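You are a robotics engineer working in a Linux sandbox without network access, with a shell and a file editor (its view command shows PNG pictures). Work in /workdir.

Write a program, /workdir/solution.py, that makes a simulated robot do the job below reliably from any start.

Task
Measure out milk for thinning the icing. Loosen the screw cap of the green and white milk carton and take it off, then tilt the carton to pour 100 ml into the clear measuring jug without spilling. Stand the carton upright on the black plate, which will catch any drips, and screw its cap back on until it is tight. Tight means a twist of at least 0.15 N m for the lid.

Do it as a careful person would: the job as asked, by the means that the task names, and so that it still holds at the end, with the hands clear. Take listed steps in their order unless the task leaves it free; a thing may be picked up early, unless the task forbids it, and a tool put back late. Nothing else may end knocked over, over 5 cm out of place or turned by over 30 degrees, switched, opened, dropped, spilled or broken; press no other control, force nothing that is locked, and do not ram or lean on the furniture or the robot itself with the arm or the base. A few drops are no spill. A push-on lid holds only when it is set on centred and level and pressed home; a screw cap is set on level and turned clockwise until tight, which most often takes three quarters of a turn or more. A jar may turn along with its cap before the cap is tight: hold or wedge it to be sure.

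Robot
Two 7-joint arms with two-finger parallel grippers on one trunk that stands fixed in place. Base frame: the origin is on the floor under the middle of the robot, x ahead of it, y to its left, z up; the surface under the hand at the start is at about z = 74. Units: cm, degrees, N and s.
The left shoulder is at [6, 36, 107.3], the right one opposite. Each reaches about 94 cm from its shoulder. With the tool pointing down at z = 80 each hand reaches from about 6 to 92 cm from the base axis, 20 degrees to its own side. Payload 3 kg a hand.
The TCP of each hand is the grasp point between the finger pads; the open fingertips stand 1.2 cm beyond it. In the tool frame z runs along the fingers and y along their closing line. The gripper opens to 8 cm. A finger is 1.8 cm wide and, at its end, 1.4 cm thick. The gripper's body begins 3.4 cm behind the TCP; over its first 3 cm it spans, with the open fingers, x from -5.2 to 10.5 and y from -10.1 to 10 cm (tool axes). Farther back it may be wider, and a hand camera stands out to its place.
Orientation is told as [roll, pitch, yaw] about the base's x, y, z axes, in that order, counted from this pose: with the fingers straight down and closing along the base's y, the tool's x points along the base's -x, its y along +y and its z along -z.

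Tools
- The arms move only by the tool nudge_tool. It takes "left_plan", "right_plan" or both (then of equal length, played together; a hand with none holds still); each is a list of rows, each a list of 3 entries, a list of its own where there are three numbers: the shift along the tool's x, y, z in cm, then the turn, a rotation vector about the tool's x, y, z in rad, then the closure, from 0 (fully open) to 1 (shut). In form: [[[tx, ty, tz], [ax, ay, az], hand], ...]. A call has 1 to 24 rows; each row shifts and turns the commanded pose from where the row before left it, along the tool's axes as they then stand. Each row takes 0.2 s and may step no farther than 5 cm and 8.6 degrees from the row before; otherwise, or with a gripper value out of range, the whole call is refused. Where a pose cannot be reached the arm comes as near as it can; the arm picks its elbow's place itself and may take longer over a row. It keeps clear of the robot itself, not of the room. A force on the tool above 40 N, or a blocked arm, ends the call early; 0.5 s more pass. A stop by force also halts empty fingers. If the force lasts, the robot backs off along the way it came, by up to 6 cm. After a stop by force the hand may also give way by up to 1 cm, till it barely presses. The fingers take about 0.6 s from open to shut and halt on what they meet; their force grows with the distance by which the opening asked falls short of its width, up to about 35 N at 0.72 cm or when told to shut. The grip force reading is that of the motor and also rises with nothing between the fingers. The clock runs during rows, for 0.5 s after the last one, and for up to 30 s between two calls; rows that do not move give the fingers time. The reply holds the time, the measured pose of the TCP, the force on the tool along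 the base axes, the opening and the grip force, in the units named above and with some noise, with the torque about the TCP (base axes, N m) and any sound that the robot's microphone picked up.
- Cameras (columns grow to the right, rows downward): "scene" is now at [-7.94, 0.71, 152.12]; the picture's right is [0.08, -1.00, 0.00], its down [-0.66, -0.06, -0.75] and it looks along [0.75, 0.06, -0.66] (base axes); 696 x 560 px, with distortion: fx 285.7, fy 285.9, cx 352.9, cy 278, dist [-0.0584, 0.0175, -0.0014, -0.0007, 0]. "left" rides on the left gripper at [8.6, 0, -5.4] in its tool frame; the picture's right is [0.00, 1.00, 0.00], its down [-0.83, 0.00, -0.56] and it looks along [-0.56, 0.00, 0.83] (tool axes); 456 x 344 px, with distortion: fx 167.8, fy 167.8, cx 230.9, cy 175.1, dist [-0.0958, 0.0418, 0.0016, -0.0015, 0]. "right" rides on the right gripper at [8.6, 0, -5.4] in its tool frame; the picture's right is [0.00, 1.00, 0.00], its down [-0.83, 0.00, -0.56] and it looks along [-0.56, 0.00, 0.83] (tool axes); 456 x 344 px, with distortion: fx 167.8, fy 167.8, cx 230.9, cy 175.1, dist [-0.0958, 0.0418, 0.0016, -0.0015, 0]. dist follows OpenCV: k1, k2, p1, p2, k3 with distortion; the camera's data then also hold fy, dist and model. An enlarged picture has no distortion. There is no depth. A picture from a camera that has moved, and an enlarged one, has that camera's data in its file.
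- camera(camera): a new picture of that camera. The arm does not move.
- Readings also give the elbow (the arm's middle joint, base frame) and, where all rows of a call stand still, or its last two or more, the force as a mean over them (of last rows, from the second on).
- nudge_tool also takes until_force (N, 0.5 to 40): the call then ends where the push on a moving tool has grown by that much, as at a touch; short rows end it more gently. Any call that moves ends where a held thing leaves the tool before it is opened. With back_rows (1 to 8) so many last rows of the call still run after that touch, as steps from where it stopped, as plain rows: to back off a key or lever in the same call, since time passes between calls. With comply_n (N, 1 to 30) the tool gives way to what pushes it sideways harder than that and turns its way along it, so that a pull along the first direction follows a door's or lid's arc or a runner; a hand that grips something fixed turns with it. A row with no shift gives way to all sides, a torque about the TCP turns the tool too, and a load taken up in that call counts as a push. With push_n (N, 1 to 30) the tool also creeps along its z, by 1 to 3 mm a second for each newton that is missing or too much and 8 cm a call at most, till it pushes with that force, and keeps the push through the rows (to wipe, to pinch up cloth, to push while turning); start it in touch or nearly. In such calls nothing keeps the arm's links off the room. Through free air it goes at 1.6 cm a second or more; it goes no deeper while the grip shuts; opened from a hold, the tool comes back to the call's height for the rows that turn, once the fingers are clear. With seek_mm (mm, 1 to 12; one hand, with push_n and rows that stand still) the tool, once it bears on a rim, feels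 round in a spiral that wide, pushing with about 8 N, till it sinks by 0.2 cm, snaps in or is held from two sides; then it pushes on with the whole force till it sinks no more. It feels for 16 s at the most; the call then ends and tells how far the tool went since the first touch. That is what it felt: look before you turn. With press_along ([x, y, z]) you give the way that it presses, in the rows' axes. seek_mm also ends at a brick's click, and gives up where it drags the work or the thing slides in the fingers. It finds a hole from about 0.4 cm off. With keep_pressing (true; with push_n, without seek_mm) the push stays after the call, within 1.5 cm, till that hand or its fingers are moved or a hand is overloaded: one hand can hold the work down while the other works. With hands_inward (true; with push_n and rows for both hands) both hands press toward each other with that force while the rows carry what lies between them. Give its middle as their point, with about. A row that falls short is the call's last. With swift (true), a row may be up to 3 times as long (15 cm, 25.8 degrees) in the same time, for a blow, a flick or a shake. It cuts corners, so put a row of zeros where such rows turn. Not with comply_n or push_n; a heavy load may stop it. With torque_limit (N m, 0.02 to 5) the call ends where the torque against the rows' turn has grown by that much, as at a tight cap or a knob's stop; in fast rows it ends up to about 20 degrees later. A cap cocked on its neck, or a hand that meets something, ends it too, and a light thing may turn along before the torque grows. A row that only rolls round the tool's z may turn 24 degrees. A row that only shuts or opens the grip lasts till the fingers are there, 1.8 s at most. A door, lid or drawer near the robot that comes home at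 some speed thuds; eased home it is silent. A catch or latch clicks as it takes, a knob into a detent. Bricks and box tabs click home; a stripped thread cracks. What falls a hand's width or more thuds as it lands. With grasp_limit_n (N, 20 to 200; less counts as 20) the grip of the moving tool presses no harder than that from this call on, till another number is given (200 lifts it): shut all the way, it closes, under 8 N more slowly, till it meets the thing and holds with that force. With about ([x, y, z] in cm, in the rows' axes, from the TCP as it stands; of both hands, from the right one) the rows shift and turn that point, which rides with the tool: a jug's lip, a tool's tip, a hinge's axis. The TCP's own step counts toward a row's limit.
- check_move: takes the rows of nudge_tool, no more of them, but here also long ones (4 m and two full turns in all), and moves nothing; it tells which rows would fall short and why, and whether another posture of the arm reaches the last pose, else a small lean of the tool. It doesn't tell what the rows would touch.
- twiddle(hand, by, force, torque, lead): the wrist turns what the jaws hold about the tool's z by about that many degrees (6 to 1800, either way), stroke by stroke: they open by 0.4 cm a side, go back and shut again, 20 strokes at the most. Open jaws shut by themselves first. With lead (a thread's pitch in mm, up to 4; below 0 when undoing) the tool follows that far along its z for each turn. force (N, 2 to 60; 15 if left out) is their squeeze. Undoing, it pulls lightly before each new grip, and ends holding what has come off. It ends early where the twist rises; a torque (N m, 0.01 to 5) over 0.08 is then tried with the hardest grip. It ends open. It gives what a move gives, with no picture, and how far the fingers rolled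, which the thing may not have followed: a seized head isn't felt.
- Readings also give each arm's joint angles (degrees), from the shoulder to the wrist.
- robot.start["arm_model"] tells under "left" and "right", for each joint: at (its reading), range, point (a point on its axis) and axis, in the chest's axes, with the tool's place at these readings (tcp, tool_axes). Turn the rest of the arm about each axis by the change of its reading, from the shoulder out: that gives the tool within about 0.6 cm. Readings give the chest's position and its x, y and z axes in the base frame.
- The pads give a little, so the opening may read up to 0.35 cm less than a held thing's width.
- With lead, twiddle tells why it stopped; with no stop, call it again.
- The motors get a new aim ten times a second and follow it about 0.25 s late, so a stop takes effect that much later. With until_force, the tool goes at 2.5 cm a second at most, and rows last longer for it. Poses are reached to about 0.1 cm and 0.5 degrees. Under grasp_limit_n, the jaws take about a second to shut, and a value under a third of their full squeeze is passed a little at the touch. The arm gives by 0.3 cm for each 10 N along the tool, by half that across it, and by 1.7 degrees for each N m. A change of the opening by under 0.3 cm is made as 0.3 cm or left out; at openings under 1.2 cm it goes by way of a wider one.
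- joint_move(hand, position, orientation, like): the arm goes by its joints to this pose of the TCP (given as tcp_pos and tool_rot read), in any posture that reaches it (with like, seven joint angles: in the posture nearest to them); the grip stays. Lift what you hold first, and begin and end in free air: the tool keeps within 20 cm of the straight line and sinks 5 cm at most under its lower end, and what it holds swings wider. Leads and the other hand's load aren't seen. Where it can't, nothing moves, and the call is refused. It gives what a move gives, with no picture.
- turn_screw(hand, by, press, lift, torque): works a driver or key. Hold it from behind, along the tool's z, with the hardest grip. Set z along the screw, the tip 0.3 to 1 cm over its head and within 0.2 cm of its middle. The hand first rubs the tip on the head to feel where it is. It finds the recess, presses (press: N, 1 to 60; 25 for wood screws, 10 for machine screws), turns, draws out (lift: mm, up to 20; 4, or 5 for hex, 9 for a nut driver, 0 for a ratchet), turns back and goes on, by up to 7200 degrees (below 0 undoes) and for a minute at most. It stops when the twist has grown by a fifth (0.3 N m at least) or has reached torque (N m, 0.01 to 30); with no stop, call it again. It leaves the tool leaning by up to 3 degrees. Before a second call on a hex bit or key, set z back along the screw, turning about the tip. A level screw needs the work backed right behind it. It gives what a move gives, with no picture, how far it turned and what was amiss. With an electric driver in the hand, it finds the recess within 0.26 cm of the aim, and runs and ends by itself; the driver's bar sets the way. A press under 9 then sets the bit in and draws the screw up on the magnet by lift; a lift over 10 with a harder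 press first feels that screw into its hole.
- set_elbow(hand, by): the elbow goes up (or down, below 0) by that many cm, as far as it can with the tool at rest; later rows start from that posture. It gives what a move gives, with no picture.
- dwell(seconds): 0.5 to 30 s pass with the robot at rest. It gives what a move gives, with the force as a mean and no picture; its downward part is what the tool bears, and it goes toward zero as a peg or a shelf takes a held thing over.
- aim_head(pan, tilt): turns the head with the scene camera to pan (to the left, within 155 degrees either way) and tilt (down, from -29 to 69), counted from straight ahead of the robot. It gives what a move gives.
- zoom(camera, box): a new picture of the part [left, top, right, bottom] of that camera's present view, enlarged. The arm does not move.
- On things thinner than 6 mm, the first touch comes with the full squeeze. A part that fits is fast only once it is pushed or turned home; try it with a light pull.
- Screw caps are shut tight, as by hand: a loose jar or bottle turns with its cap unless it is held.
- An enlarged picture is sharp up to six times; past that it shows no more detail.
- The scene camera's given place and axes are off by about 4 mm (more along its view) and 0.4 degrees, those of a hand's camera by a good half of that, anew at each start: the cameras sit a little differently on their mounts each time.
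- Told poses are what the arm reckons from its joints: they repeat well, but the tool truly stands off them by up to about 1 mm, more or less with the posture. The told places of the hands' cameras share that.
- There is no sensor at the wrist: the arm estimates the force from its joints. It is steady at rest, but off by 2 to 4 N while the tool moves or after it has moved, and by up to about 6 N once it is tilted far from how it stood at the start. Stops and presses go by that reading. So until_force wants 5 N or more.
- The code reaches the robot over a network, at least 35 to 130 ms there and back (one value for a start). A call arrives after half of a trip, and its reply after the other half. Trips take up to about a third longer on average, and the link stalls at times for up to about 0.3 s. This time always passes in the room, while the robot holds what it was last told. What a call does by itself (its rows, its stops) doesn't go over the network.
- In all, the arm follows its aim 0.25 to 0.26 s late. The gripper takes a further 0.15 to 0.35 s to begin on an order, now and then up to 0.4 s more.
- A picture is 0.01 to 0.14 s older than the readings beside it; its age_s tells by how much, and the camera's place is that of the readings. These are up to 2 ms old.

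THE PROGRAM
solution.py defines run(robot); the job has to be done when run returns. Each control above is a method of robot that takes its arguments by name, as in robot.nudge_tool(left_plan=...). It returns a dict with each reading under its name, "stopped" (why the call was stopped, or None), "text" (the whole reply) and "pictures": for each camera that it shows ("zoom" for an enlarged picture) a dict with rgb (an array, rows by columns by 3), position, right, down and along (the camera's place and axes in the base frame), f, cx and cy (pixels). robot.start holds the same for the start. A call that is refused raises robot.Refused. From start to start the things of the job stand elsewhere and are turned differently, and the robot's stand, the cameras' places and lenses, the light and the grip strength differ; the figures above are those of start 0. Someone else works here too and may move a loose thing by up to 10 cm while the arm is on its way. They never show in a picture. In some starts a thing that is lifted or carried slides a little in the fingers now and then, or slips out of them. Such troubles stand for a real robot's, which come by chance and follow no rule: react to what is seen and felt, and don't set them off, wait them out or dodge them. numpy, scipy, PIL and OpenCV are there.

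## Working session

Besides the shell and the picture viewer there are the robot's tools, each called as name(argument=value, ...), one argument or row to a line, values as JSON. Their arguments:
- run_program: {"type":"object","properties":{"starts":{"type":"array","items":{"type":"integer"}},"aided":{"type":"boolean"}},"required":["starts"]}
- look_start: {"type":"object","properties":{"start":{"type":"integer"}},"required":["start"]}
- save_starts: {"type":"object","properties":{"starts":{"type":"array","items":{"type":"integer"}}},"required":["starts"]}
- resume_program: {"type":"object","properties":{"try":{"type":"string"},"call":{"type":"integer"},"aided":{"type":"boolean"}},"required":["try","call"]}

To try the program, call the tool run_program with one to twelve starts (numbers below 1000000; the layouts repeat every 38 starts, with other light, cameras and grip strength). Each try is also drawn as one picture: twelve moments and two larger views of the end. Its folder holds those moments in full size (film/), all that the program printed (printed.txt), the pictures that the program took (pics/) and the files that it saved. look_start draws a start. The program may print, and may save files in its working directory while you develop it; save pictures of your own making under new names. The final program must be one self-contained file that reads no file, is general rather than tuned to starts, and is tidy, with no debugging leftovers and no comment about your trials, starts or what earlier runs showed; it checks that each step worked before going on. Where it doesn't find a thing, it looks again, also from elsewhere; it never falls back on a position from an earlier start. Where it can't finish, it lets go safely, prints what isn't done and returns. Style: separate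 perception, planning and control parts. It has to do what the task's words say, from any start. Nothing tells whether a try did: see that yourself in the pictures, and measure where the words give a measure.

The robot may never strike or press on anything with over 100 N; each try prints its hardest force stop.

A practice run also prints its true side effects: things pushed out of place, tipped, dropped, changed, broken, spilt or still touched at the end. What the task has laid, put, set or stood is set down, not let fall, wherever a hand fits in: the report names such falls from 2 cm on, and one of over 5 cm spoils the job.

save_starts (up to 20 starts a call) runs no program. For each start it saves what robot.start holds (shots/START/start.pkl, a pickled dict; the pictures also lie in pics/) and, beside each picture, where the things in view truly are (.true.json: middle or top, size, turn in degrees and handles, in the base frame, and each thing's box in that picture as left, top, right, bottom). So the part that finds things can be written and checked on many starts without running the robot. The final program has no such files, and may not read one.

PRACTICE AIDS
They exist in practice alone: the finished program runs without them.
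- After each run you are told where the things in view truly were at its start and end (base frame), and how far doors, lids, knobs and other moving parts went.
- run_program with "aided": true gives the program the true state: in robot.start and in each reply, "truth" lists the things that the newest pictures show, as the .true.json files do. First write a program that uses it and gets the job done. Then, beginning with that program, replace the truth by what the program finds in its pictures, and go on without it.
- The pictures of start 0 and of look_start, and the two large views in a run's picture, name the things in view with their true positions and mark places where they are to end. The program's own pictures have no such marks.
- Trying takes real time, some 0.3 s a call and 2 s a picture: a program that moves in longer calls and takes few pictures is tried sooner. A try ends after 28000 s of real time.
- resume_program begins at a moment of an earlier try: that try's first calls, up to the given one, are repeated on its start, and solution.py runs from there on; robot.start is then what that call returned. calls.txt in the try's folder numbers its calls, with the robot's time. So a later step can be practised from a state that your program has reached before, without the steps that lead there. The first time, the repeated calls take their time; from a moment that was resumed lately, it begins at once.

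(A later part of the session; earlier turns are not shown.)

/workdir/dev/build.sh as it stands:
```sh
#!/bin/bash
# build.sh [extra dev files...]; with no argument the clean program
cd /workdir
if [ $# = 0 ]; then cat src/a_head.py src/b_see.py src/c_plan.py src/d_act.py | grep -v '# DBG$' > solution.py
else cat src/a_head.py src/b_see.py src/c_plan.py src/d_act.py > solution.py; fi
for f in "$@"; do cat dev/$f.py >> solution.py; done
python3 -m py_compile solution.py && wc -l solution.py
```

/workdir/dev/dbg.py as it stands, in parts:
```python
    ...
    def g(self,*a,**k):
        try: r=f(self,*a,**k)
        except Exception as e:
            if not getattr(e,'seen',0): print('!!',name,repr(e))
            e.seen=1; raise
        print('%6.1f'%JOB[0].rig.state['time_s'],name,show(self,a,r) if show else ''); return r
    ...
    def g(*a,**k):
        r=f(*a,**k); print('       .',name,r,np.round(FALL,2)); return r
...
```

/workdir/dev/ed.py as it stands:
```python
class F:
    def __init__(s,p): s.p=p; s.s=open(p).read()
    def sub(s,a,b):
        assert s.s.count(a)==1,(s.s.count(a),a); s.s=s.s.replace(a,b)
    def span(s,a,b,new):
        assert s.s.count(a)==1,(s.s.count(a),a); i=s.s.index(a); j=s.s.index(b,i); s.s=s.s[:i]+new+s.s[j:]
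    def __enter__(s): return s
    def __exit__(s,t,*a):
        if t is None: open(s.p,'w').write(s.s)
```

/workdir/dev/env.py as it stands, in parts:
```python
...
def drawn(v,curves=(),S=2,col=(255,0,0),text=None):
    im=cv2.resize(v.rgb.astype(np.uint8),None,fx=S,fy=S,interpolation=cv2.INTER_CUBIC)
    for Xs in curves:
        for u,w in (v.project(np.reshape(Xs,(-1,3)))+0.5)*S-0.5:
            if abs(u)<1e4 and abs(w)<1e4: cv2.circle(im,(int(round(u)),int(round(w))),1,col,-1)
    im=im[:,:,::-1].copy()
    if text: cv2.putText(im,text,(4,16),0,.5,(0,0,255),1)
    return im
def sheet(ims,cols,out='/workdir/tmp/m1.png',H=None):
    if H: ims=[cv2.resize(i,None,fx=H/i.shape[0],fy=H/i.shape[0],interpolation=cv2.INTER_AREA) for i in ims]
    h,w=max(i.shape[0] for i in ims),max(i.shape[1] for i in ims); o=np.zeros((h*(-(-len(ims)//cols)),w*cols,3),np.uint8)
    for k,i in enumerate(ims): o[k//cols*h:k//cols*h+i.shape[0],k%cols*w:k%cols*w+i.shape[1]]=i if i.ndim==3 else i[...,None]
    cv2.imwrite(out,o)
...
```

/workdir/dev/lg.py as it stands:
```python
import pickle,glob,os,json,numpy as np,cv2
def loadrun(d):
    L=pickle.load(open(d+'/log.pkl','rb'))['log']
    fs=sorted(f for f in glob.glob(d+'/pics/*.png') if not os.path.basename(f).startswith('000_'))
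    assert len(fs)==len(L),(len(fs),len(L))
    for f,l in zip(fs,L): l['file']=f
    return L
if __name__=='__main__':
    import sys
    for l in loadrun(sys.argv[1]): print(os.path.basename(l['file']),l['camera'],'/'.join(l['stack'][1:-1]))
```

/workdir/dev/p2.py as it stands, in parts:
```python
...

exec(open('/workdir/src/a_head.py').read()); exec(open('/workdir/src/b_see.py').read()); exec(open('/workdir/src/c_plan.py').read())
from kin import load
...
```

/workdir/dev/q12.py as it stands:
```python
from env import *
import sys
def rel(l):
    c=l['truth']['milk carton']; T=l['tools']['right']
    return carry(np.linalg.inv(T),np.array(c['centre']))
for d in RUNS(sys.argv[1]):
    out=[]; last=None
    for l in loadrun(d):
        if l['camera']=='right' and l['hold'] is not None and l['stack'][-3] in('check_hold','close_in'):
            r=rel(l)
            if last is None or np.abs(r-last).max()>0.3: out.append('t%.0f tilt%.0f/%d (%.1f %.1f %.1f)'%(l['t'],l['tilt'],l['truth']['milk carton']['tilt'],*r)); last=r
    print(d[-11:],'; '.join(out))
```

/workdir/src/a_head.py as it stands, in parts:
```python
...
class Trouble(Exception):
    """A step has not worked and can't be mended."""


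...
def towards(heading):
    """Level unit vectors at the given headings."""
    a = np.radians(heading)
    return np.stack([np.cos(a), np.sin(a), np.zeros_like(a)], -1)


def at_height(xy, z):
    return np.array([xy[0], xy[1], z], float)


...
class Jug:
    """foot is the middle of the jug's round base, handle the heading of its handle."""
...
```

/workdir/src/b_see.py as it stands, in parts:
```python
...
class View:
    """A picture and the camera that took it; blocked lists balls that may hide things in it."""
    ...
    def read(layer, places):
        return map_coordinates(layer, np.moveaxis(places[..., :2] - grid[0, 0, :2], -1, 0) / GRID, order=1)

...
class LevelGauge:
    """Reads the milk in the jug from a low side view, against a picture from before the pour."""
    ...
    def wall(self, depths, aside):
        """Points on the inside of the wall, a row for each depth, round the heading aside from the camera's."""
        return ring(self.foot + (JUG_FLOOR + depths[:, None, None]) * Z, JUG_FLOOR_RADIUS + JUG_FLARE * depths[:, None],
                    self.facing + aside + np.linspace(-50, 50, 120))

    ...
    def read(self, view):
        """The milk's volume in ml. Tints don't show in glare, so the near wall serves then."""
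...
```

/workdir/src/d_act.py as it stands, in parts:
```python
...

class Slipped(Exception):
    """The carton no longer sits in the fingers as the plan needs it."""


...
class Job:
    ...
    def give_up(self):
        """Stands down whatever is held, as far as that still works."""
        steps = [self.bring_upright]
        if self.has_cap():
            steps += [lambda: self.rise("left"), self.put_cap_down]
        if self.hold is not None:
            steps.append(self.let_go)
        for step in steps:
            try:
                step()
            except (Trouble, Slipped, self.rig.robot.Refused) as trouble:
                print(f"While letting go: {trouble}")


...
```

```bash
cd /workdir; dg(){ sed 's/  */ /g' runs/$1/printed.txt | grep -v "^ nudge\|read \|check_hold foot\|joint_move\|fit_face\|pour_with" | cut -c1-210; }; dg 029_start184 | sed -n '/meter_out/,$p' | head -30; echo; dg 029_start187 | sed -n '/put_cap_down/,$p' | head -40; echo;  dg 029_start194 | sed -n '/put_cap_down/,/meter_out/p'; cd dev; python3 q12.py '02[89]'
```

```text
 255.9 meter_out 99.8 ml at 85.9
 268.2 look_at_plate Plate(foot=array([59.8 , 14.54, 74. ])) same True TRUE side [59.9, 14.5] y-85 t0 z[74.0, 76.0]
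 268.2 in_the_way False
 277.8 look_at_plate Plate(foot=array([59.8 , 14.54, 74. ])) same True TRUE side [59.9, 14.5] y-85 t0 z[74.0, 76.0]
 283.6 set_down Carton(foot=array([59.8 , 14.54, 74.6 ]), yaw=np.float64(-0.7956518090422335)) TRUE milk [59.9, 14.1] y-90 t0 z[74.6, 97.9]
 293.4 close_in Carton(foot=array([59.99, 14.09, 74.6 ]), yaw=np.float64(-0.7956518090422335)) h8.5 -> True 6.83 TRUE milk [60.0, 14.1] y-91 t0 z[74.6, 97.9]
 299.6 set_down Carton(foot=array([59.88, 14.08, 74.6 ]), yaw=-0.8000416321498041) TRUE milk [60.0, 14.1] y-91 t0 z[74.6, 97.9]
 306.7 let_go 
 316.9 look_at_cap True (array([71.17, 29.11, 74.55]), array([0., 0., 1.])) [0.02] TRUE lid [71.1, 29.0] y41 t0 z[74.0, 75.1]
 . cap_in_hand (array([ 0.09, -0.01, 0.77]), np.float64(3.0903004181877107)) [0.03]
 323.4 held_cap [ 0.09 -0.01 0.77] (array([71.17, 29.11, 74.55]), array([0., 0., 1.])) [0.03] TRUE lid [71.1, 29.0] y41 t0 z[74.0, 75.1]
 331.1 pick_cap None None [0.03] TRUE lid [71.0, 29.2] y-44 t0 z[102.6, 103.7]
 331.1 recap False TRUE milk [60.0, 14.1] y-91 t0 z[74.6, 97.9]; lid [71.0, 29.2] y-44 t0 z[102.6, 103.7]
 339.9 look_at_carton True Carton(foot=array([59.8 , 14.23, 74.6 ]), yaw=-0.10786323842059602) TRUE milk [60.0, 14.1] y-91 t0 z[74.6, 97.9]
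 341.8 look_at_carton True Carton(foot=array([59.77, 14.2 , 74.6 ]), yaw=-0.14248405510338574) TRUE milk [60.0, 14.1] y-91 t0 z[74.6, 97.9]
 355.7 close_in Carton(foot=array([60.07, 14.11, 74.6 ]), yaw=np.float64(-0.14248405510338813)) h8.5 -> True 6.83 TRUE milk [60.1, 14.1] y-90 t0 z[74.6, 97.9]
 364.8 find_neck Carton(foot=array([60.13, 14.11, 74.6 ]), yaw=np.float64(-0.14248405510338813)) TRUE milk [60.1, 14.1] y-90 t0 z[74.6, 97.9]; lid [59.9, 14.2] y-9 t0 z[102.8, 103.9]
 . cap_in_hand (array([0.02, 0.05, 0.89]), np.float64(1.6739860045147423)) [0.03]
 364.8 held_cap [0.02 0.05 0.89] None [0.03] TRUE lid [59.9, 14.2] y-9 t0 z[102.8, 103.9]
 twiddle 413.8 left [60.03, 14.15, 98.6] q [ 1 12 22 117 -6 52 -22] F [-0.41, 2.18, -2.12] M [-0.03, 0.01, 0.05] o 4.11 ['fingers rolled: 269.0', 'strokes: 4', 'stopped: the twist at the wrist rose to the torqu
 413.8 screw_on the twist at the wrist rose to the torque asked for None [0.03] TRUE lid [60.1, 14.1] y79 t0 z[97.2, 98.3]
 . neck_shown 0.3 [0.03]
 418.1 recap True TRUE milk [60.1, 14.1] y-90 t0 z[74.6, 97.9]; lid [60.1, 14.1] y79 t0 z[97.2, 98.3]
 429.5 look_at_carton True Carton(foot=array([59.9 , 14.23, 74.6 ]), yaw=-0.23417486780111857) TRUE milk [60.1, 14.1] y-90 t0 z[74.6, 97.9]
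 429.5 look_at_plate Plate(foot=array([59.8 , 14.54, 74. ])) same True TRUE side [60.0, 14.5] y-85 t0 z[74.0, 76.0]
 429.5 stands_on_plate True
DONE
 .
END [] 100 ml at 85.9 429.5

 103.9 put_cap_down None (array([49.2 , 26.74, 74.55]), array([0., 0., 1.])) [0.02] TRUE lid [49.3, 26.9] y146 t0 z[74.0, 75.1]
 . find_jug None [0.19 0.16]
 . find_jug Jug(foot=array([ 50.41, -19.88, 74. ]), handle=0.0) [0.92 0.46]
 112.2 look_at_jug Jug(foot=array([ 50.41, -19.88, 74. ]), handle=22.0) same True [0.92 0.46] TRUE meas [51.8, -19.1] y22 t0 z[74.0, 88.5]
!! check_hold Slipped()
 123.4 set_down Carton(foot=array([63.16, 0.34, 74. ]), yaw=-34.20030798503634) TRUE milk [62.9, -0.2] y-34 t2 z[74.0, 97.5]
 130.2 let_go 
 134.0 look_at_carton True Carton(foot=array([61.77, -0.04, 74. ]), yaw=35.10354245474773) TRUE milk [61.8, 0.1] y-55 t0 z[74.0, 97.3]
 138.2 look_at_carton True Carton(foot=array([61.7 , 0.01, 74. ]), yaw=34.99967687935835) TRUE milk [61.8, 0.1] y-55 t0 z[74.0, 97.3]
 140.0 look_at_carton True Carton(foot=array([61.73, 0.04, 74. ]), yaw=35.45193157176135) TRUE milk [61.8, 0.1] y-55 t0 z[74.0, 97.3]
 153.3 close_in Carton(foot=array([62.06, -0.22, 74. ]), yaw=np.float64(-54.54806842823865)) h8.5 -> True 6.85 TRUE milk [62.0, -0.1] y-55 t0 z[74.0, 97.3]
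 . find_jug None [0.12 0.1 ]
 . find_jug Jug(foot=array([ 50.41, -19.88, 74. ]), handle=0.0) [0.89 0.46]
 158.3 look_at_jug Jug(foot=array([ 50.41, -19.88, 74. ]), handle=22.0) same True [0.89 0.46] TRUE meas [51.8, -19.1] y22 t0 z[74.0, 88.5]
 . find_jug None [0.12 0.08]
 179.7 __init__ gauge contrast 0.58 shift [-0.14 0.02 0.31]
 287.7 meter_out 96.8 ml at 83.4
 300.1 look_at_plate Plate(foot=array([64.06, 18.68, 74. ])) same True TRUE side [64.0, 19.0] y90 t0 z[74.0, 76.0]
 306.4 set_down Carton(foot=array([63.31, 0.43, 74. ]), yaw=-34.299838868904395) TRUE milk [63.3, 0.4] y-34 t0 z[74.0, 97.3]
 313.5 let_go 
 322.0 look_at_cap True (array([49.4 , 26.92, 74.55]), array([0., 0., 1.])) [0.02] TRUE lid [49.3, 26.9] y146 t0 z[74.0, 75.1]
 . cap_in_hand (array([0.08, 0. , 0.83]), np.float64(1.6218750244151712)) [0.02]
 328.6 held_cap [0.08 0. 0.83] (array([49.4 , 26.92, 74.55]), array([0., 0., 1.])) [0.02] TRUE lid [49.3, 26.8] y146 t0 z[74.0, 75.1]
 332.9 pick_cap None None [0.02] TRUE lid [49.2, 26.9] y145 t0 z[102.7, 103.8]
 340.9 look_at_carton True Carton(foot=array([63.19, 0.24, 74. ]), yaw=55.6180518343925) TRUE milk [63.3, 0.4] y-34 t0 z[74.0, 97.3]
 342.7 look_at_carton True Carton(foot=array([63.2 , 0.28, 74. ]), yaw=55.88184511017124) TRUE milk [63.3, 0.4] y-34 t0 z[74.0, 97.3]
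 356.1 close_in Carton(foot=array([63.31, 0.26, 74. ]), yaw=np.float64(-34.11815488982876)) h8.5 -> True 6.85 TRUE milk [63.3, 0.3] y-34 t0 z[74.0, 97.3]
 356.1 look_at_plate Plate(foot=array([64.06, 18.68, 74. ])) same True TRUE side [64.0, 19.0] y90 t0 z[74.0, 76.0]
 356.1 in_the_way False
 365.2 look_at_plate Plate(foot=array([64.06, 18.68, 74. ])) same True TRUE side [64.0, 19.0] y90 t0 z[74.0, 76.0]
 370.7 set_down Carton(foot=array([64.06, 18.68, 74.6 ]), yaw=np.float64(-0.7170172392103638)) TRUE milk [64.1, 18.7] y-1 t0 z[74.6, 97.9]
 380.4 close_in Carton(foot=array([64.36, 18.6 , 74.6 ]), yaw=np.float64(-0.7170172392103638)) h8.5 -> True 6.85 TRUE milk [64.3, 18.6] y-1 t0 z[74.6, 97.9]
 386.6 find_neck Carton(foot=array([64.34, 18.57, 74.6 ]), yaw=np.float64(-0.7170172392103638)) TRUE milk [64.4, 18.6] y-1 t0 z[74.6, 97.9]; lid [64.2, 18.6] y131 t0 z[102.8, 103.9]
 . cap_in_hand (array([0.16, 0.01, 0.76]), np.float64(2.7323585285351983)) [0.03]
 386.6 held_cap [0.16 0.01 0.76] None [0.03] TRUE lid [64.2, 18.6] y131 t0 z[102.8, 103.9]
 twiddle 434.9 left [64.41, 18.55, 98.58] q [ 7 16 10 111 -4 54 -21] F [-1.28, -0.27, 0.92] M [0.16, -0.12, -0.13] o 4.14 ['fingers rolled: 268.0', 'strokes: 4', 'stopped: the twist at the wrist rose to the tor
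 434.9 screw_on the twist at the wrist rose to the torque asked for None [0.03] TRUE lid [64.4, 18.6] y-140 t0 z[97.2, 98.3]
 . neck_shown 0.33 [0.03]
 439.3 recap True TRUE milk [64.4, 18.6] y-1 t0 z[74.6, 97.9]; lid [64.4, 18.6] y-140 t0 z[97.2, 98.3]
 450.6 look_at_carton True Carton(foot=array([64.34, 18.4 , 74.6 ]), yaw=-0.5687509060042507) TRUE milk [64.4, 18.6] y-1 t0 z[74.6, 97.9]

 106.1 put_cap_down None (array([59.95, 23.76, 74.55]), array([0., 0., 1.])) [0.02] TRUE lid [59.8, 23.8] y31 t0 z[74.0, 75.1]
 . find_jug Jug(foot=array([ 68.72, -46.71, 74. ]), handle=0.0) [0.83 0.47]
 . find_jug Jug(foot=array([ 65.72, -45.71, 74. ]), handle=0.0) [0.9 0.32]
 114.4 look_at_jug Jug(foot=array([ 65.72, -45.71, 74. ]), handle=-162.0) same True [0.9 0.32] TRUE meas [64.0, -46.2] y-161 t0 z[74.0, 88.5]
 . find_jug Jug(foot=array([ 68.72, -46.71, 74. ]), handle=0.0) [0.69 0.36]
 . find_jug Jug(foot=array([ 68.72, -46.71, 74. ]), handle=0.0) [0.7 0.36]
 . find_jug Jug(foot=array([ 65.72, -45.71, 74. ]), handle=0.0) [0.89 0.35]
 128.6 look_at_jug Jug(foot=array([ 65.72, -45.71, 74. ]), handle=-162.0) same True [0.89 0.35] TRUE meas [64.0, -46.2] y-161 t0 z[74.0, 88.5]
 . find_jug None [0.52 0.31]
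 148.7 __init__ gauge contrast 0.59 shift [-0.18 0.03 0.21]
 264.2 meter_out 96.8 ml at 86.1
28_start166 t30 tilt0/0 (3.2 -0.1 0.0)
28_start173 t31 tilt0/0 (3.1 0.1 0.0)
28_start174 t38 tilt0/0 (3.1 -0.1 -0.0)
28_start175 t36 tilt0/0 (3.0 0.0 0.0)
28_start176 t30 tilt0/0 (3.2 -0.0 -0.1); t116 tilt0/1 (-1.1 0.0 -0.0); t145 tilt0/0 (3.2 0.0 -0.1); t168 tilt45/46 (2.9 -0.0 0.0)
28_start177 t32 tilt0/0 (3.2 0.0 0.1)
28_start178 t31 tilt0/0 (3.2 -0.0 0.0)
28_start179 t31 tilt0/0 (3.2 0.0 0.0)
28_start180 t32 tilt0/0 (3.1 -0.0 0.0); t122 tilt0/3 (-1.4 0.1 0.1); t151 tilt0/0 (3.1 -0.0 0.0)
28_start181 t38 tilt0/0 (3.2 -0.0 -0.0)
28_start182 t37 tilt0/0 (3.1 0.1 -0.0)
28_start183 t31 tilt0/0 (3.2 -0.0 0.0)
29_start184 t32 tilt0/0 (3.2 -0.1 0.1)
29_start185 t33 tilt0/0 (3.2 -0.0 0.1)
29_start186 t31 tilt0/0 (3.3 0.0 0.0)
29_start187 t30 tilt0/0 (3.1 -0.0 0.0); t119 tilt0/6 (-1.4 0.1 0.1); t153 tilt0/0 (3.1 0.0 0.0)
29_start188 t31 tilt0/0 (3.2 -0.2 0.0)
29_start189 t30 tilt0/0 (3.2 0.0 0.1)
29_start190 t32 tilt0/0 (3.2 0.1 -0.0); t120 tilt0/2 (-0.7 0.2 0.1); t155 tilt0/0 (3.2 0.1 0.0)
29_start191 t30 tilt0/0 (3.2 0.0 0.0)
29_start192 t31 tilt0/0 (3.2 -0.0 -0.0)
29_start193 t32 tilt0/0 (-8.6 0.0 0.1); t69 tilt0/0 (3.2 0.0 0.0)
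29_start194 t32 tilt0/0 (3.1 -0.0 0.0)
29_start195 t31 tilt0/0 (3.2 0.0 0.1)
```

```bash
cd /workdir/dev; cat > e.py <<'EOF'
from ed import F
with F('/workdir/src/d_act.py') as f:
    f.sub('''class Slipped(Exception):
    """The carton no longer sits in the fingers as the plan needs it."""
''','''class Slipped(Trouble):
    """Mended by a new grasp, where the step is tried again."""

    def __init__(self):
        super().__init__("the carton does not sit in the fingers as the plan needs it")
''')
    f.sub("except (Trouble, Slipped, self.rig.robot.Refused) as trouble:","except (Trouble, self.rig.robot.Refused) as trouble:")
with F('/workdir/src/a_head.py') as f:
    f.sub('''"""A step has not worked and can't be mended."""''','''"""A step has not worked."""''')
EOF
python3 e.py; cd ..; dev/build.sh; grep -n "except \|print(\|open(\|truth\|DBG" solution.py; sed -n '/^# ====.*PERCEPTION/,+8p' solution.py; grep -n -B3 "^# ====" solution.py | head -30; tail -12 solution.py; python3 -c "
import importlib.util as u; s=u.spec_from_file_location('s','/workdir/solution.py'); m=u.module_from_spec(s); s.loader.exec_module(m)
try: raise m.Slipped
except m.Trouble as t: print(t)"; cp solution.py dev/final_030.py
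```

```text
2075 solution.py
1371:            except self.robot.Refused as refusal:
1452:            except Slipped:
1728:        except Slipped:
1992:            print(f"The jug holds about {self.poured:.0f} ml instead of {TARGET_ML:.0f}.")
2065:            except (Trouble, self.rig.robot.Refused) as trouble:
2066:                print(f"While letting go: {trouble}")
2073:    except (Trouble, robot.Refused) as trouble:
2074:        print(f"Not done: {', '.join(job.to_do.values()) or 'the last check'} ({trouble})")
# ================================================================== PERCEPTION
CAMERA_PLACE = np.array([8.6, 0.0, -5.4])      # a hand's camera in the tool's axes
CAMERA_LEAN = 34.2                             # of its line of sight toward the fingers
GRID = 0.5                                     # spacing of the places that a search tries
MAY_MOVE = 14.0                                # a thing is sought this far from its last place
CIRCLE = np.arange(0.0, 360.0, 5.0)


def hidden(eye, points, balls):
193-        return np.hypot(np.maximum(side, 0), np.maximum(over, 0)) + np.minimum(np.maximum(side, over), 0)
194-
195-
196:# ================================================================== PERCEPTION
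--
737-            return 0.0
738-        depth = max(0.0, depths[np.where(np.abs(depths - depths[broad.argmax()]) < 0.15, fine, -1).argmax()] - 0.02)
739-        return float(np.pi * depth * (JUG_FLOOR_RADIUS + JUG_FLARE * depth / 2) ** 2)
740:# ==================================================================== PLANNING
--
1266-        return gap_between(self.left.sweep(np.linspace(left_joints, self.parked_joints, 12)), right_balls)
1267-
1268-
1269:# ===================================================================== CONTROL
                step()
            except (Trouble, self.rig.robot.Refused) as trouble:
                print(f"While letting go: {trouble}")


def run(robot):
    job = Job(robot)
    try:
        job.run()
    except (Trouble, robot.Refused) as trouble:
        print(f"Not done: {', '.join(job.to_do.values()) or 'the last check'} ({trouble})")
        job.give_up()
the carton does not sit in the fingers as the plan needs it
```

run_program(
  starts=[196,197,198,199,200,201,202,203,204,205,206,207],
)

```text
start 196: the program ran to its end; ended at 399 s after 268 calls; force stops 0; side effects: none; picture: runs/030_start196/film.png
truly, at the start (base frame, cm): milk carton middle [56.1, -10.5, 85.6], turned -66.0 degrees; measuring jug middle [62.5, -32.8, 81.2], turned 27.0 degrees; side plate middle [60.2, 14.7, 75.0], turned -93.0 degrees; lid middle [56.1, -10.5, 97.1], turned -66.0 degrees; teaspoon middle [58.0, 28.5, 74.7], turned -180.0 degrees
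truly, at the end (base frame, cm): milk carton middle [60.3, 14.8, 86.3], turned -1.0 degrees; measuring jug middle [62.5, -32.8, 81.2], turned 27.0 degrees; side plate middle [60.2, 14.7, 75.0], turned -93.0 degrees; lid middle [60.3, 14.8, 97.7], turned -143.0 degrees; teaspoon middle [58.0, 28.5, 74.7], turned -180.0 degrees; teaspoon middle [56.2, 32.1, 74.7], turned 178.0 degrees

start 197: the program ran to its end; ended at 374 s after 236 calls; force stops 0; side effects: none; picture: runs/030_start197/film.png
truly, at the start (base frame, cm): milk carton middle [64.9, -1.9, 85.6], turned 73.0 degrees; measuring jug middle [53.6, -35.7, 81.2], turned 172.0 degrees; side plate middle [64.0, 19.0, 75.0], turned 90.0 degrees; lid middle [64.9, -1.9, 97.1], turned 73.0 degrees; teaspoon middle [58.0, 33.5, 74.7], turned -180.0 degrees; teaspoon middle [56.2, 37.1, 74.7], turned 178.0 degrees
truly, at the end (base frame, cm): milk carton middle [64.1, 18.6, 86.3], turned 89.0 degrees; measuring jug middle [53.6, -35.7, 81.2], turned 172.0 degrees; side plate middle [64.0, 19.0, 75.0], turned 90.0 degrees; lid middle [64.1, 18.6, 97.7], turned -40.0 degrees; teaspoon middle [58.0, 33.5, 74.7], turned -180.0 degrees; teaspoon middle [56.2, 37.1, 74.7], turned 178.0 degrees

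start 198: the program ran to its end; ended at 442 s after 289 calls; force stops 0; side effects: none; picture: runs/030_start198/film.png
truly, at the start (base frame, cm): milk carton middle [63.9, -13.9, 85.6], turned -137.0 degrees; measuring jug middle [69.4, -29.7, 81.2], turned -84.0 degrees; side plate middle [54.7, 9.5, 75.0], turned -109.0 degrees; lid middle [63.9, -13.9, 97.1], turned -137.0 degrees
truly, at the end (base frame, cm): milk carton middle [55.0, 10.2, 86.3], turned -90.0 degrees; measuring jug middle [69.4, -29.7, 81.2], turned -84.0 degrees; side plate middle [54.7, 9.5, 75.0], turned -109.0 degrees; lid middle [55.0, 10.2, 97.7], turned 83.0 degrees; teaspoon middle [58.0, 28.5, 74.7], turned -180.0 degrees; teaspoon middle [56.2, 32.1, 74.7], turned 178.0 degrees; lid middle [56.0, 50.5, 80.6], turned 90.0 degrees; teaspoon middle [58.4, 35.7, 74.7], turned 176.0 degrees

start 199: the program ran to its end; ended at 429 s after 292 calls; force stops 0; side effects: none; picture: runs/030_start199/film.png
truly, at the start (base frame, cm): milk carton middle [60.0, -0.3, 85.6], turned 152.0 degrees; measuring jug middle [57.5, -44.2, 81.2], turned 8.0 degrees; side plate middle [73.6, 20.0, 75.0], turned -6.0 degrees; lid middle [60.0, -0.3, 97.1], turned 152.0 degrees
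truly, at the end (base frame, cm): milk carton middle [73.7, 20.3, 86.3], turned -164.0 degrees; measuring jug middle [57.5, -44.2, 81.2], turned 8.0 degrees; side plate middle [73.6, 20.0, 75.0], turned -6.0 degrees; lid middle [73.7, 20.3, 97.7], turned 173.0 degrees; teaspoon middle [63.0, 33.5, 74.7], turned -180.0 degrees; teaspoon middle [61.2, 37.1, 74.7], turned 178.0 degrees

start 200: the program ran to its end; ended at 439 s after 281 calls; force stops 0; side effects: none; picture: runs/030_start200/film.png
truly, at the start (base frame, cm): milk carton middle [71.2, -15.4, 85.6], turned 122.0 degrees; measuring jug middle [55.7, -23.6, 81.2], turned -84.0 degrees; side plate middle [62.8, 18.1, 75.0], turned -165.0 degrees; lid middle [71.2, -15.4, 97.1], turned 122.0 degrees
truly, at the end (base frame, cm): milk carton middle [63.0, 18.4, 86.3], turned 180.0 degrees; measuring jug middle [55.7, -23.6, 81.2], turned -84.0 degrees; side plate middle [62.9, 18.1, 75.0], turned -165.0 degrees; lid middle [63.0, 18.4, 97.7], turned 143.0 degrees; teaspoon middle [63.0, 33.5, 74.7], turned -180.0 degrees; teaspoon middle [61.2, 37.1, 74.7], turned 178.0 degrees

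start 201: the program ran to its end; ended at 418 s after 272 calls; force stops 0; side effects: none; picture: runs/030_start201/film.png
truly, at the start (base frame, cm): milk carton middle [73.4, -9.5, 85.6], turned 97.0 degrees; measuring jug middle [76.3, -30.7, 81.2], turned 97.0 degrees; side plate middle [63.2, 11.4, 75.0], turned 7.0 degrees; lid middle [73.4, -9.5, 97.1], turned 97.0 degrees
truly, at the end (base frame, cm): milk carton middle [63.3, 11.4, 86.3], turned 86.0 degrees; measuring jug middle [76.3, -30.7, 81.2], turned 97.0 degrees; side plate middle [63.2, 11.4, 75.0], turned 6.0 degrees; lid middle [63.3, 11.4, 97.7], turned -51.0 degrees

start 202: the program ran to its end; ended at 395 s after 242 calls; force stops 0; side effects: none; picture: runs/030_start202/film.png
truly, at the start (base frame, cm): milk carton middle [60.5, -1.8, 85.6], turned -38.0 degrees; measuring jug middle [69.6, -33.3, 81.2], turned -112.0 degrees; side plate middle [76.5, 18.2, 75.0], turned -91.0 degrees; lid middle [60.5, -1.8, 97.1], turned -38.0 degrees
truly, at the end (base frame, cm): milk carton middle [76.2, 17.9, 86.3], turned 17.0 degrees; measuring jug middle [69.6, -33.3, 81.2], turned -112.0 degrees; side plate middle [76.5, 18.2, 75.0], turned -91.0 degrees; lid middle [76.2, 17.9, 97.7], turned -36.0 degrees; teaspoon middle [63.0, 33.5, 74.7], turned -180.0 degrees

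start 203: the program ran to its end; ended at 431 s after 266 calls; force stops 0; side effects: none; picture: runs/030_start203/film.png
truly, at the start (base frame, cm): milk carton middle [53.3, 15.3, 85.6], turned 111.0 degrees; measuring jug middle [61.4, -30.6, 81.2], turned -158.0 degrees; side plate middle [69.0, 19.0, 75.0], turned 90.0 degrees; lid middle [53.3, 15.3, 97.1], turned 111.0 degrees; lid middle [61.0, 55.5, 80.6], turned 90.0 degrees; teaspoon middle [61.2, 37.1, 74.7], turned 178.0 degrees; teaspoon middle [63.0, 33.5, 74.7], turned -180.0 degrees; teaspoon middle [63.4, 40.7, 74.7], turned 176.0 degrees
truly, at the end (base frame, cm): milk carton middle [68.9, 19.1, 86.3], turned 87.0 degrees; measuring jug middle [61.4, -30.6, 81.2], turned -158.0 degrees; side plate middle [69.0, 19.0, 75.0], turned 90.0 degrees; lid middle [68.9, 19.1, 97.7], turned 115.0 degrees; teaspoon middle [63.0, 33.5, 74.7], turned -180.0 degrees; teaspoon middle [61.2, 37.1, 74.7], turned 178.0 degrees; teaspoon middle [63.4, 40.7, 74.7], turned 176.0 degrees

start 204: the program ran to its end; ended at 448 s after 285 calls; force stops 0; side effects: none; picture: runs/030_start204/film.png
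truly, at the start (base frame, cm): milk carton middle [54.1, -2.2, 85.6], turned -4.0 degrees; measuring jug middle [59.5, -35.8, 81.2], turned -144.0 degrees; side plate middle [63.2, 24.4, 75.0], turned 85.0 degrees; lid middle [54.1, -2.2, 97.1], turned -4.0 degrees
truly, at the end (base frame, cm): milk carton middle [63.5, 24.2, 86.3], turned 2.0 degrees; measuring jug middle [59.5, -35.8, 81.2], turned -144.0 degrees; side plate middle [63.2, 24.4, 75.0], turned 84.0 degrees; lid middle [63.5, 24.2, 97.7], turned 17.0 degrees; lid middle [61.0, 60.5, 80.6], turned 90.0 degrees; teaspoon middle [63.0, 38.5, 74.7], turned -180.0 degrees; teaspoon middle [61.2, 42.1, 74.7], turned 178.0 degrees; teaspoon middle [63.4, 45.7, 74.7], turned 176.0 degrees

start 205: the program ran to its end; ended at 432 s after 300 calls; force stops 0; side effects: none; picture: runs/030_start205/film.png
truly, at the start (base frame, cm): milk carton middle [69.8, -13.8, 85.6], turned -151.0 degrees; measuring jug middle [56.6, -34.7, 81.2], turned -143.0 degrees; side plate middle [64.3, 5.3, 75.0], turned 84.0 degrees; lid middle [69.8, -13.8, 97.1], turned -151.0 degrees
truly, at the end (base frame, cm): milk carton middle [64.2, 4.9, 86.3], turned -98.0 degrees; measuring jug middle [56.6, -34.7, 81.2], turned -143.0 degrees; side plate middle [64.3, 5.3, 75.0], turned 84.0 degrees; lid middle [64.2, 4.9, 97.7], turned -130.0 degrees

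start 206: the program ran to its end; ended at 428 s after 269 calls; force stops 0; side effects: none; picture: runs/030_start206/film.png
truly, at the start (base frame, cm): milk carton middle [54.4, -2.3, 85.6], turned -34.0 degrees; measuring jug middle [60.4, -19.6, 81.2], turned -90.0 degrees; side plate middle [59.2, 18.4, 75.0], turned 14.0 degrees; lid middle [54.4, -2.3, 97.1], turned -34.0 degrees; teaspoon middle [63.0, 33.5, 74.7], turned -180.0 degrees; teaspoon middle [61.2, 37.1, 74.7], turned 178.0 degrees; teaspoon middle [63.4, 40.7, 74.7], turned 176.0 degrees; lid middle [61.0, 55.5, 80.6], turned 90.0 degrees; take-home box middle [61.0, 55.5, 77.4], turned 90.0 degrees
truly, at the end (base frame, cm): milk carton middle [59.7, 19.1, 86.3], turned 2.0 degrees; measuring jug middle [60.4, -19.6, 81.2], turned -90.0 degrees; side plate middle [59.2, 18.4, 75.0], turned 14.0 degrees; lid middle [59.7, 19.1, 97.7], turned -139.0 degrees; teaspoon middle [63.0, 33.5, 74.7], turned -180.0 degrees; teaspoon middle [61.2, 37.1, 74.7], turned 178.0 degrees

start 207: the program ran to its end; ended at 406 s after 248 calls; force stops 0; side effects: none; picture: runs/030_start207/film.png
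truly, at the start (base frame, cm): milk carton middle [50.9, -6.5, 85.6], turned 156.0 degrees; measuring jug middle [67.6, -25.9, 81.2], turned 82.0 degrees; side plate middle [59.2, 14.4, 75.0], turned -6.0 degrees; lid middle [50.9, -6.5, 97.1], turned 156.0 degrees; teaspoon middle [58.0, 28.5, 74.7], turned -180.0 degrees
truly, at the end (base frame, cm): milk carton middle [59.7, 14.6, 86.3], turned 180.0 degrees; measuring jug middle [67.6, -25.9, 81.2], turned 82.0 degrees; side plate middle [59.2, 14.4, 75.0], turned -6.0 degrees; lid middle [59.7, 14.6, 97.7], turned -160.0 degrees; teaspoon middle [58.0, 28.5, 74.7], turned -180.0 degrees; teaspoon middle [56.2, 32.1, 74.7], turned 178.0 degrees
```

```bash
cd /workdir/dev; cat ../runs/030_*/printed.txt | head; ls ../runs/030_start196/pics | tail -4; cat > q50.py <<'EOF'
from env import *
import re
def load(f):
    c=json.load(open(f)); c['rgb']=cv2.imread(f[:-5]+'.png')[:,:,::-1]; return View(c)
JUGS={int(a):(float(b),float(c),float(d)) for a,b,c,d in (t.split(',') for t in sys.argv[2].split())}
ims=[]
for n,(x,y,yaw) in JUGS.items():
    d=glob.glob('/workdir/runs/%s_start%d'%(sys.argv[1],n))[0]
    fs=[f for f in sorted(glob.glob(d+'/pics/*zoom*.json')) if 'true' not in f and abs(json.load(open(f))['position'][2]-84.5)<1.0]
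    jug=Jug(at_height((x,y),74)-1.75*towards(yaw),yaw)
    first,last=load(fs[0]),load(fs[-1]); g=LevelGauge(first,jug); ml=g.read(last)
    print(n,len(fs),'contrast %.2f'%g.contrast,'last reads',[round(g.read(load(f))) for f in fs[-3:]])
    marks=[g.wall(np.array([dep]),180)[0,[0,6,12,-13,-7,-1]] for dep in (1.36,)]
    im=drawn(last,marks,S=1,col=(0,0,255),text='%d: %.0f ml'%(n,ml)); ims.append(im)
sheet(ims,3)
EOF
python3 q50.py 030 "196,62.5,-32.8,27 197,53.6,-35.7,172 198,69.4,-29.7,-84 199,57.5,-44.2,8 200,55.7,-23.6,-84 201,76.3,-30.7,97 202,69.6,-33.3,-112 203,61.4,-30.6,-158 204,59.5,-35.8,-144 205,56.6,-34.7,-143 206,60.4,-19.6,-90 207,67.6,-25.9,82"
```

```text
300_zoom.json
300_zoom.png
301_zoom.json
301_zoom.png
196 56 contrast 0.66 last reads [89, 92, 104]
197 42 contrast 0.59 last reads [97, 95, 103]
198 51 contrast 0.61 last reads [89, 91, 100]
199 62 contrast 0.54 last reads [98, 98, 98]
200 42 contrast 0.59 last reads [92, 97, 100]
201 45 contrast 0.55 last reads [97, 97, 104]
202 45 contrast 0.60 last reads [89, 91, 98]
203 43 contrast 0.55 last reads [91, 91, 97]
204 48 contrast 0.67 last reads [88, 92, 100]
205 56 contrast 0.70 last reads [91, 95, 101]
206 51 contrast 0.75 last reads [94, 100, 97]
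207 46 contrast 0.66 last reads [89, 95, 97]
```

View /workdir/tmp/m1.png

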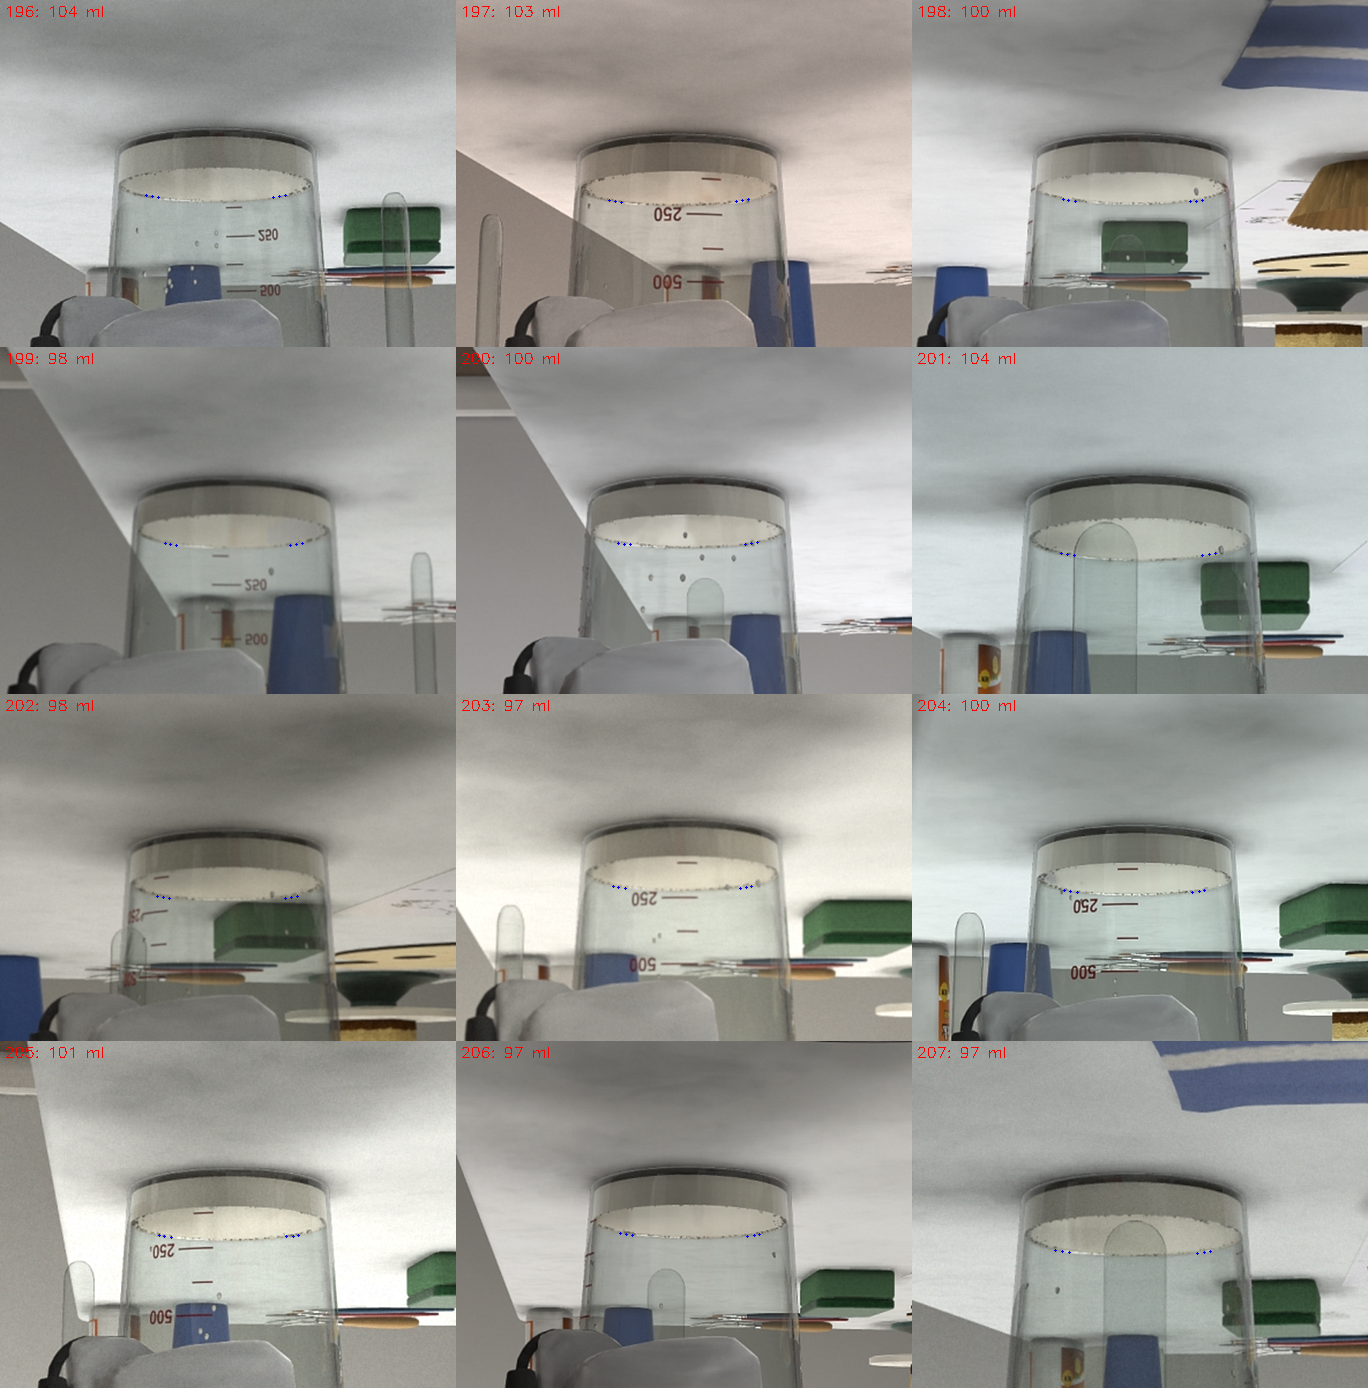

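```bash
cd /workdir/dev; head -30 ../runs/030_start198/calls.txt | cut -c1-200; ls ../runs/030_start198 ../runs/030_start198/film; python3 - <<'EOF'
import cv2,glob,numpy as np
ims=[]
for d in sorted(glob.glob('/workdir/runs/030_start*')):
    f=cv2.imread(d+'/film.png'); im=cv2.resize(f[600:],None,fx=.52,fy=.52,interpolation=cv2.INTER_AREA)
    cv2.putText(im,d[-3:],(2,14),0,.5,(0,0,255),1); ims.append(im)
cv2.imwrite('/workdir/tmp/m1.png',np.vstack([np.hstack(ims[i:i+2]) for i in range(0,12,2)]))
EOF
```

```text
1 1.2 s aim_head
2 3.8 s nudge_tool
3 5.8 s nudge_tool
4 5.9 s camera
5 6.0 s zoom
6 6.1 s camera
7 6.2 s camera
8 7.3 s zoom
9 7.4 s zoom
10 7.5 s zoom
11 9.9 s joint_move
12 14.9 s joint_move
13 15.9 s nudge_tool
14 16.0 s camera
15 16.2 s zoom
16 17.8 s nudge_tool
17 17.9 s camera
18 18.1 s zoom
19 19.2 s nudge_tool
20 22.4 s nudge_tool
21 22.5 s camera
22 24.8 s nudge_tool
23 24.9 s camera
24 28.2 s nudge_tool
25 30.0 s nudge_tool
26 31.6 s nudge_tool
27 31.6 s camera
28 36.7 s nudge_tool
29 36.8 s zoom
30 40.9 s nudge_tool
../runs/030_start198:
calls.txt
film
film.png
pics
printed.txt
solution.py

../runs/030_start198/film:
00_0s.png
01_15s.png
02_44s.png
03_88s.png
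04_112s.png
05_136s.png
06_170s.png
07_199s.png
08_247s.png
09_291s.png
10_369s.png
11_442s.png
```

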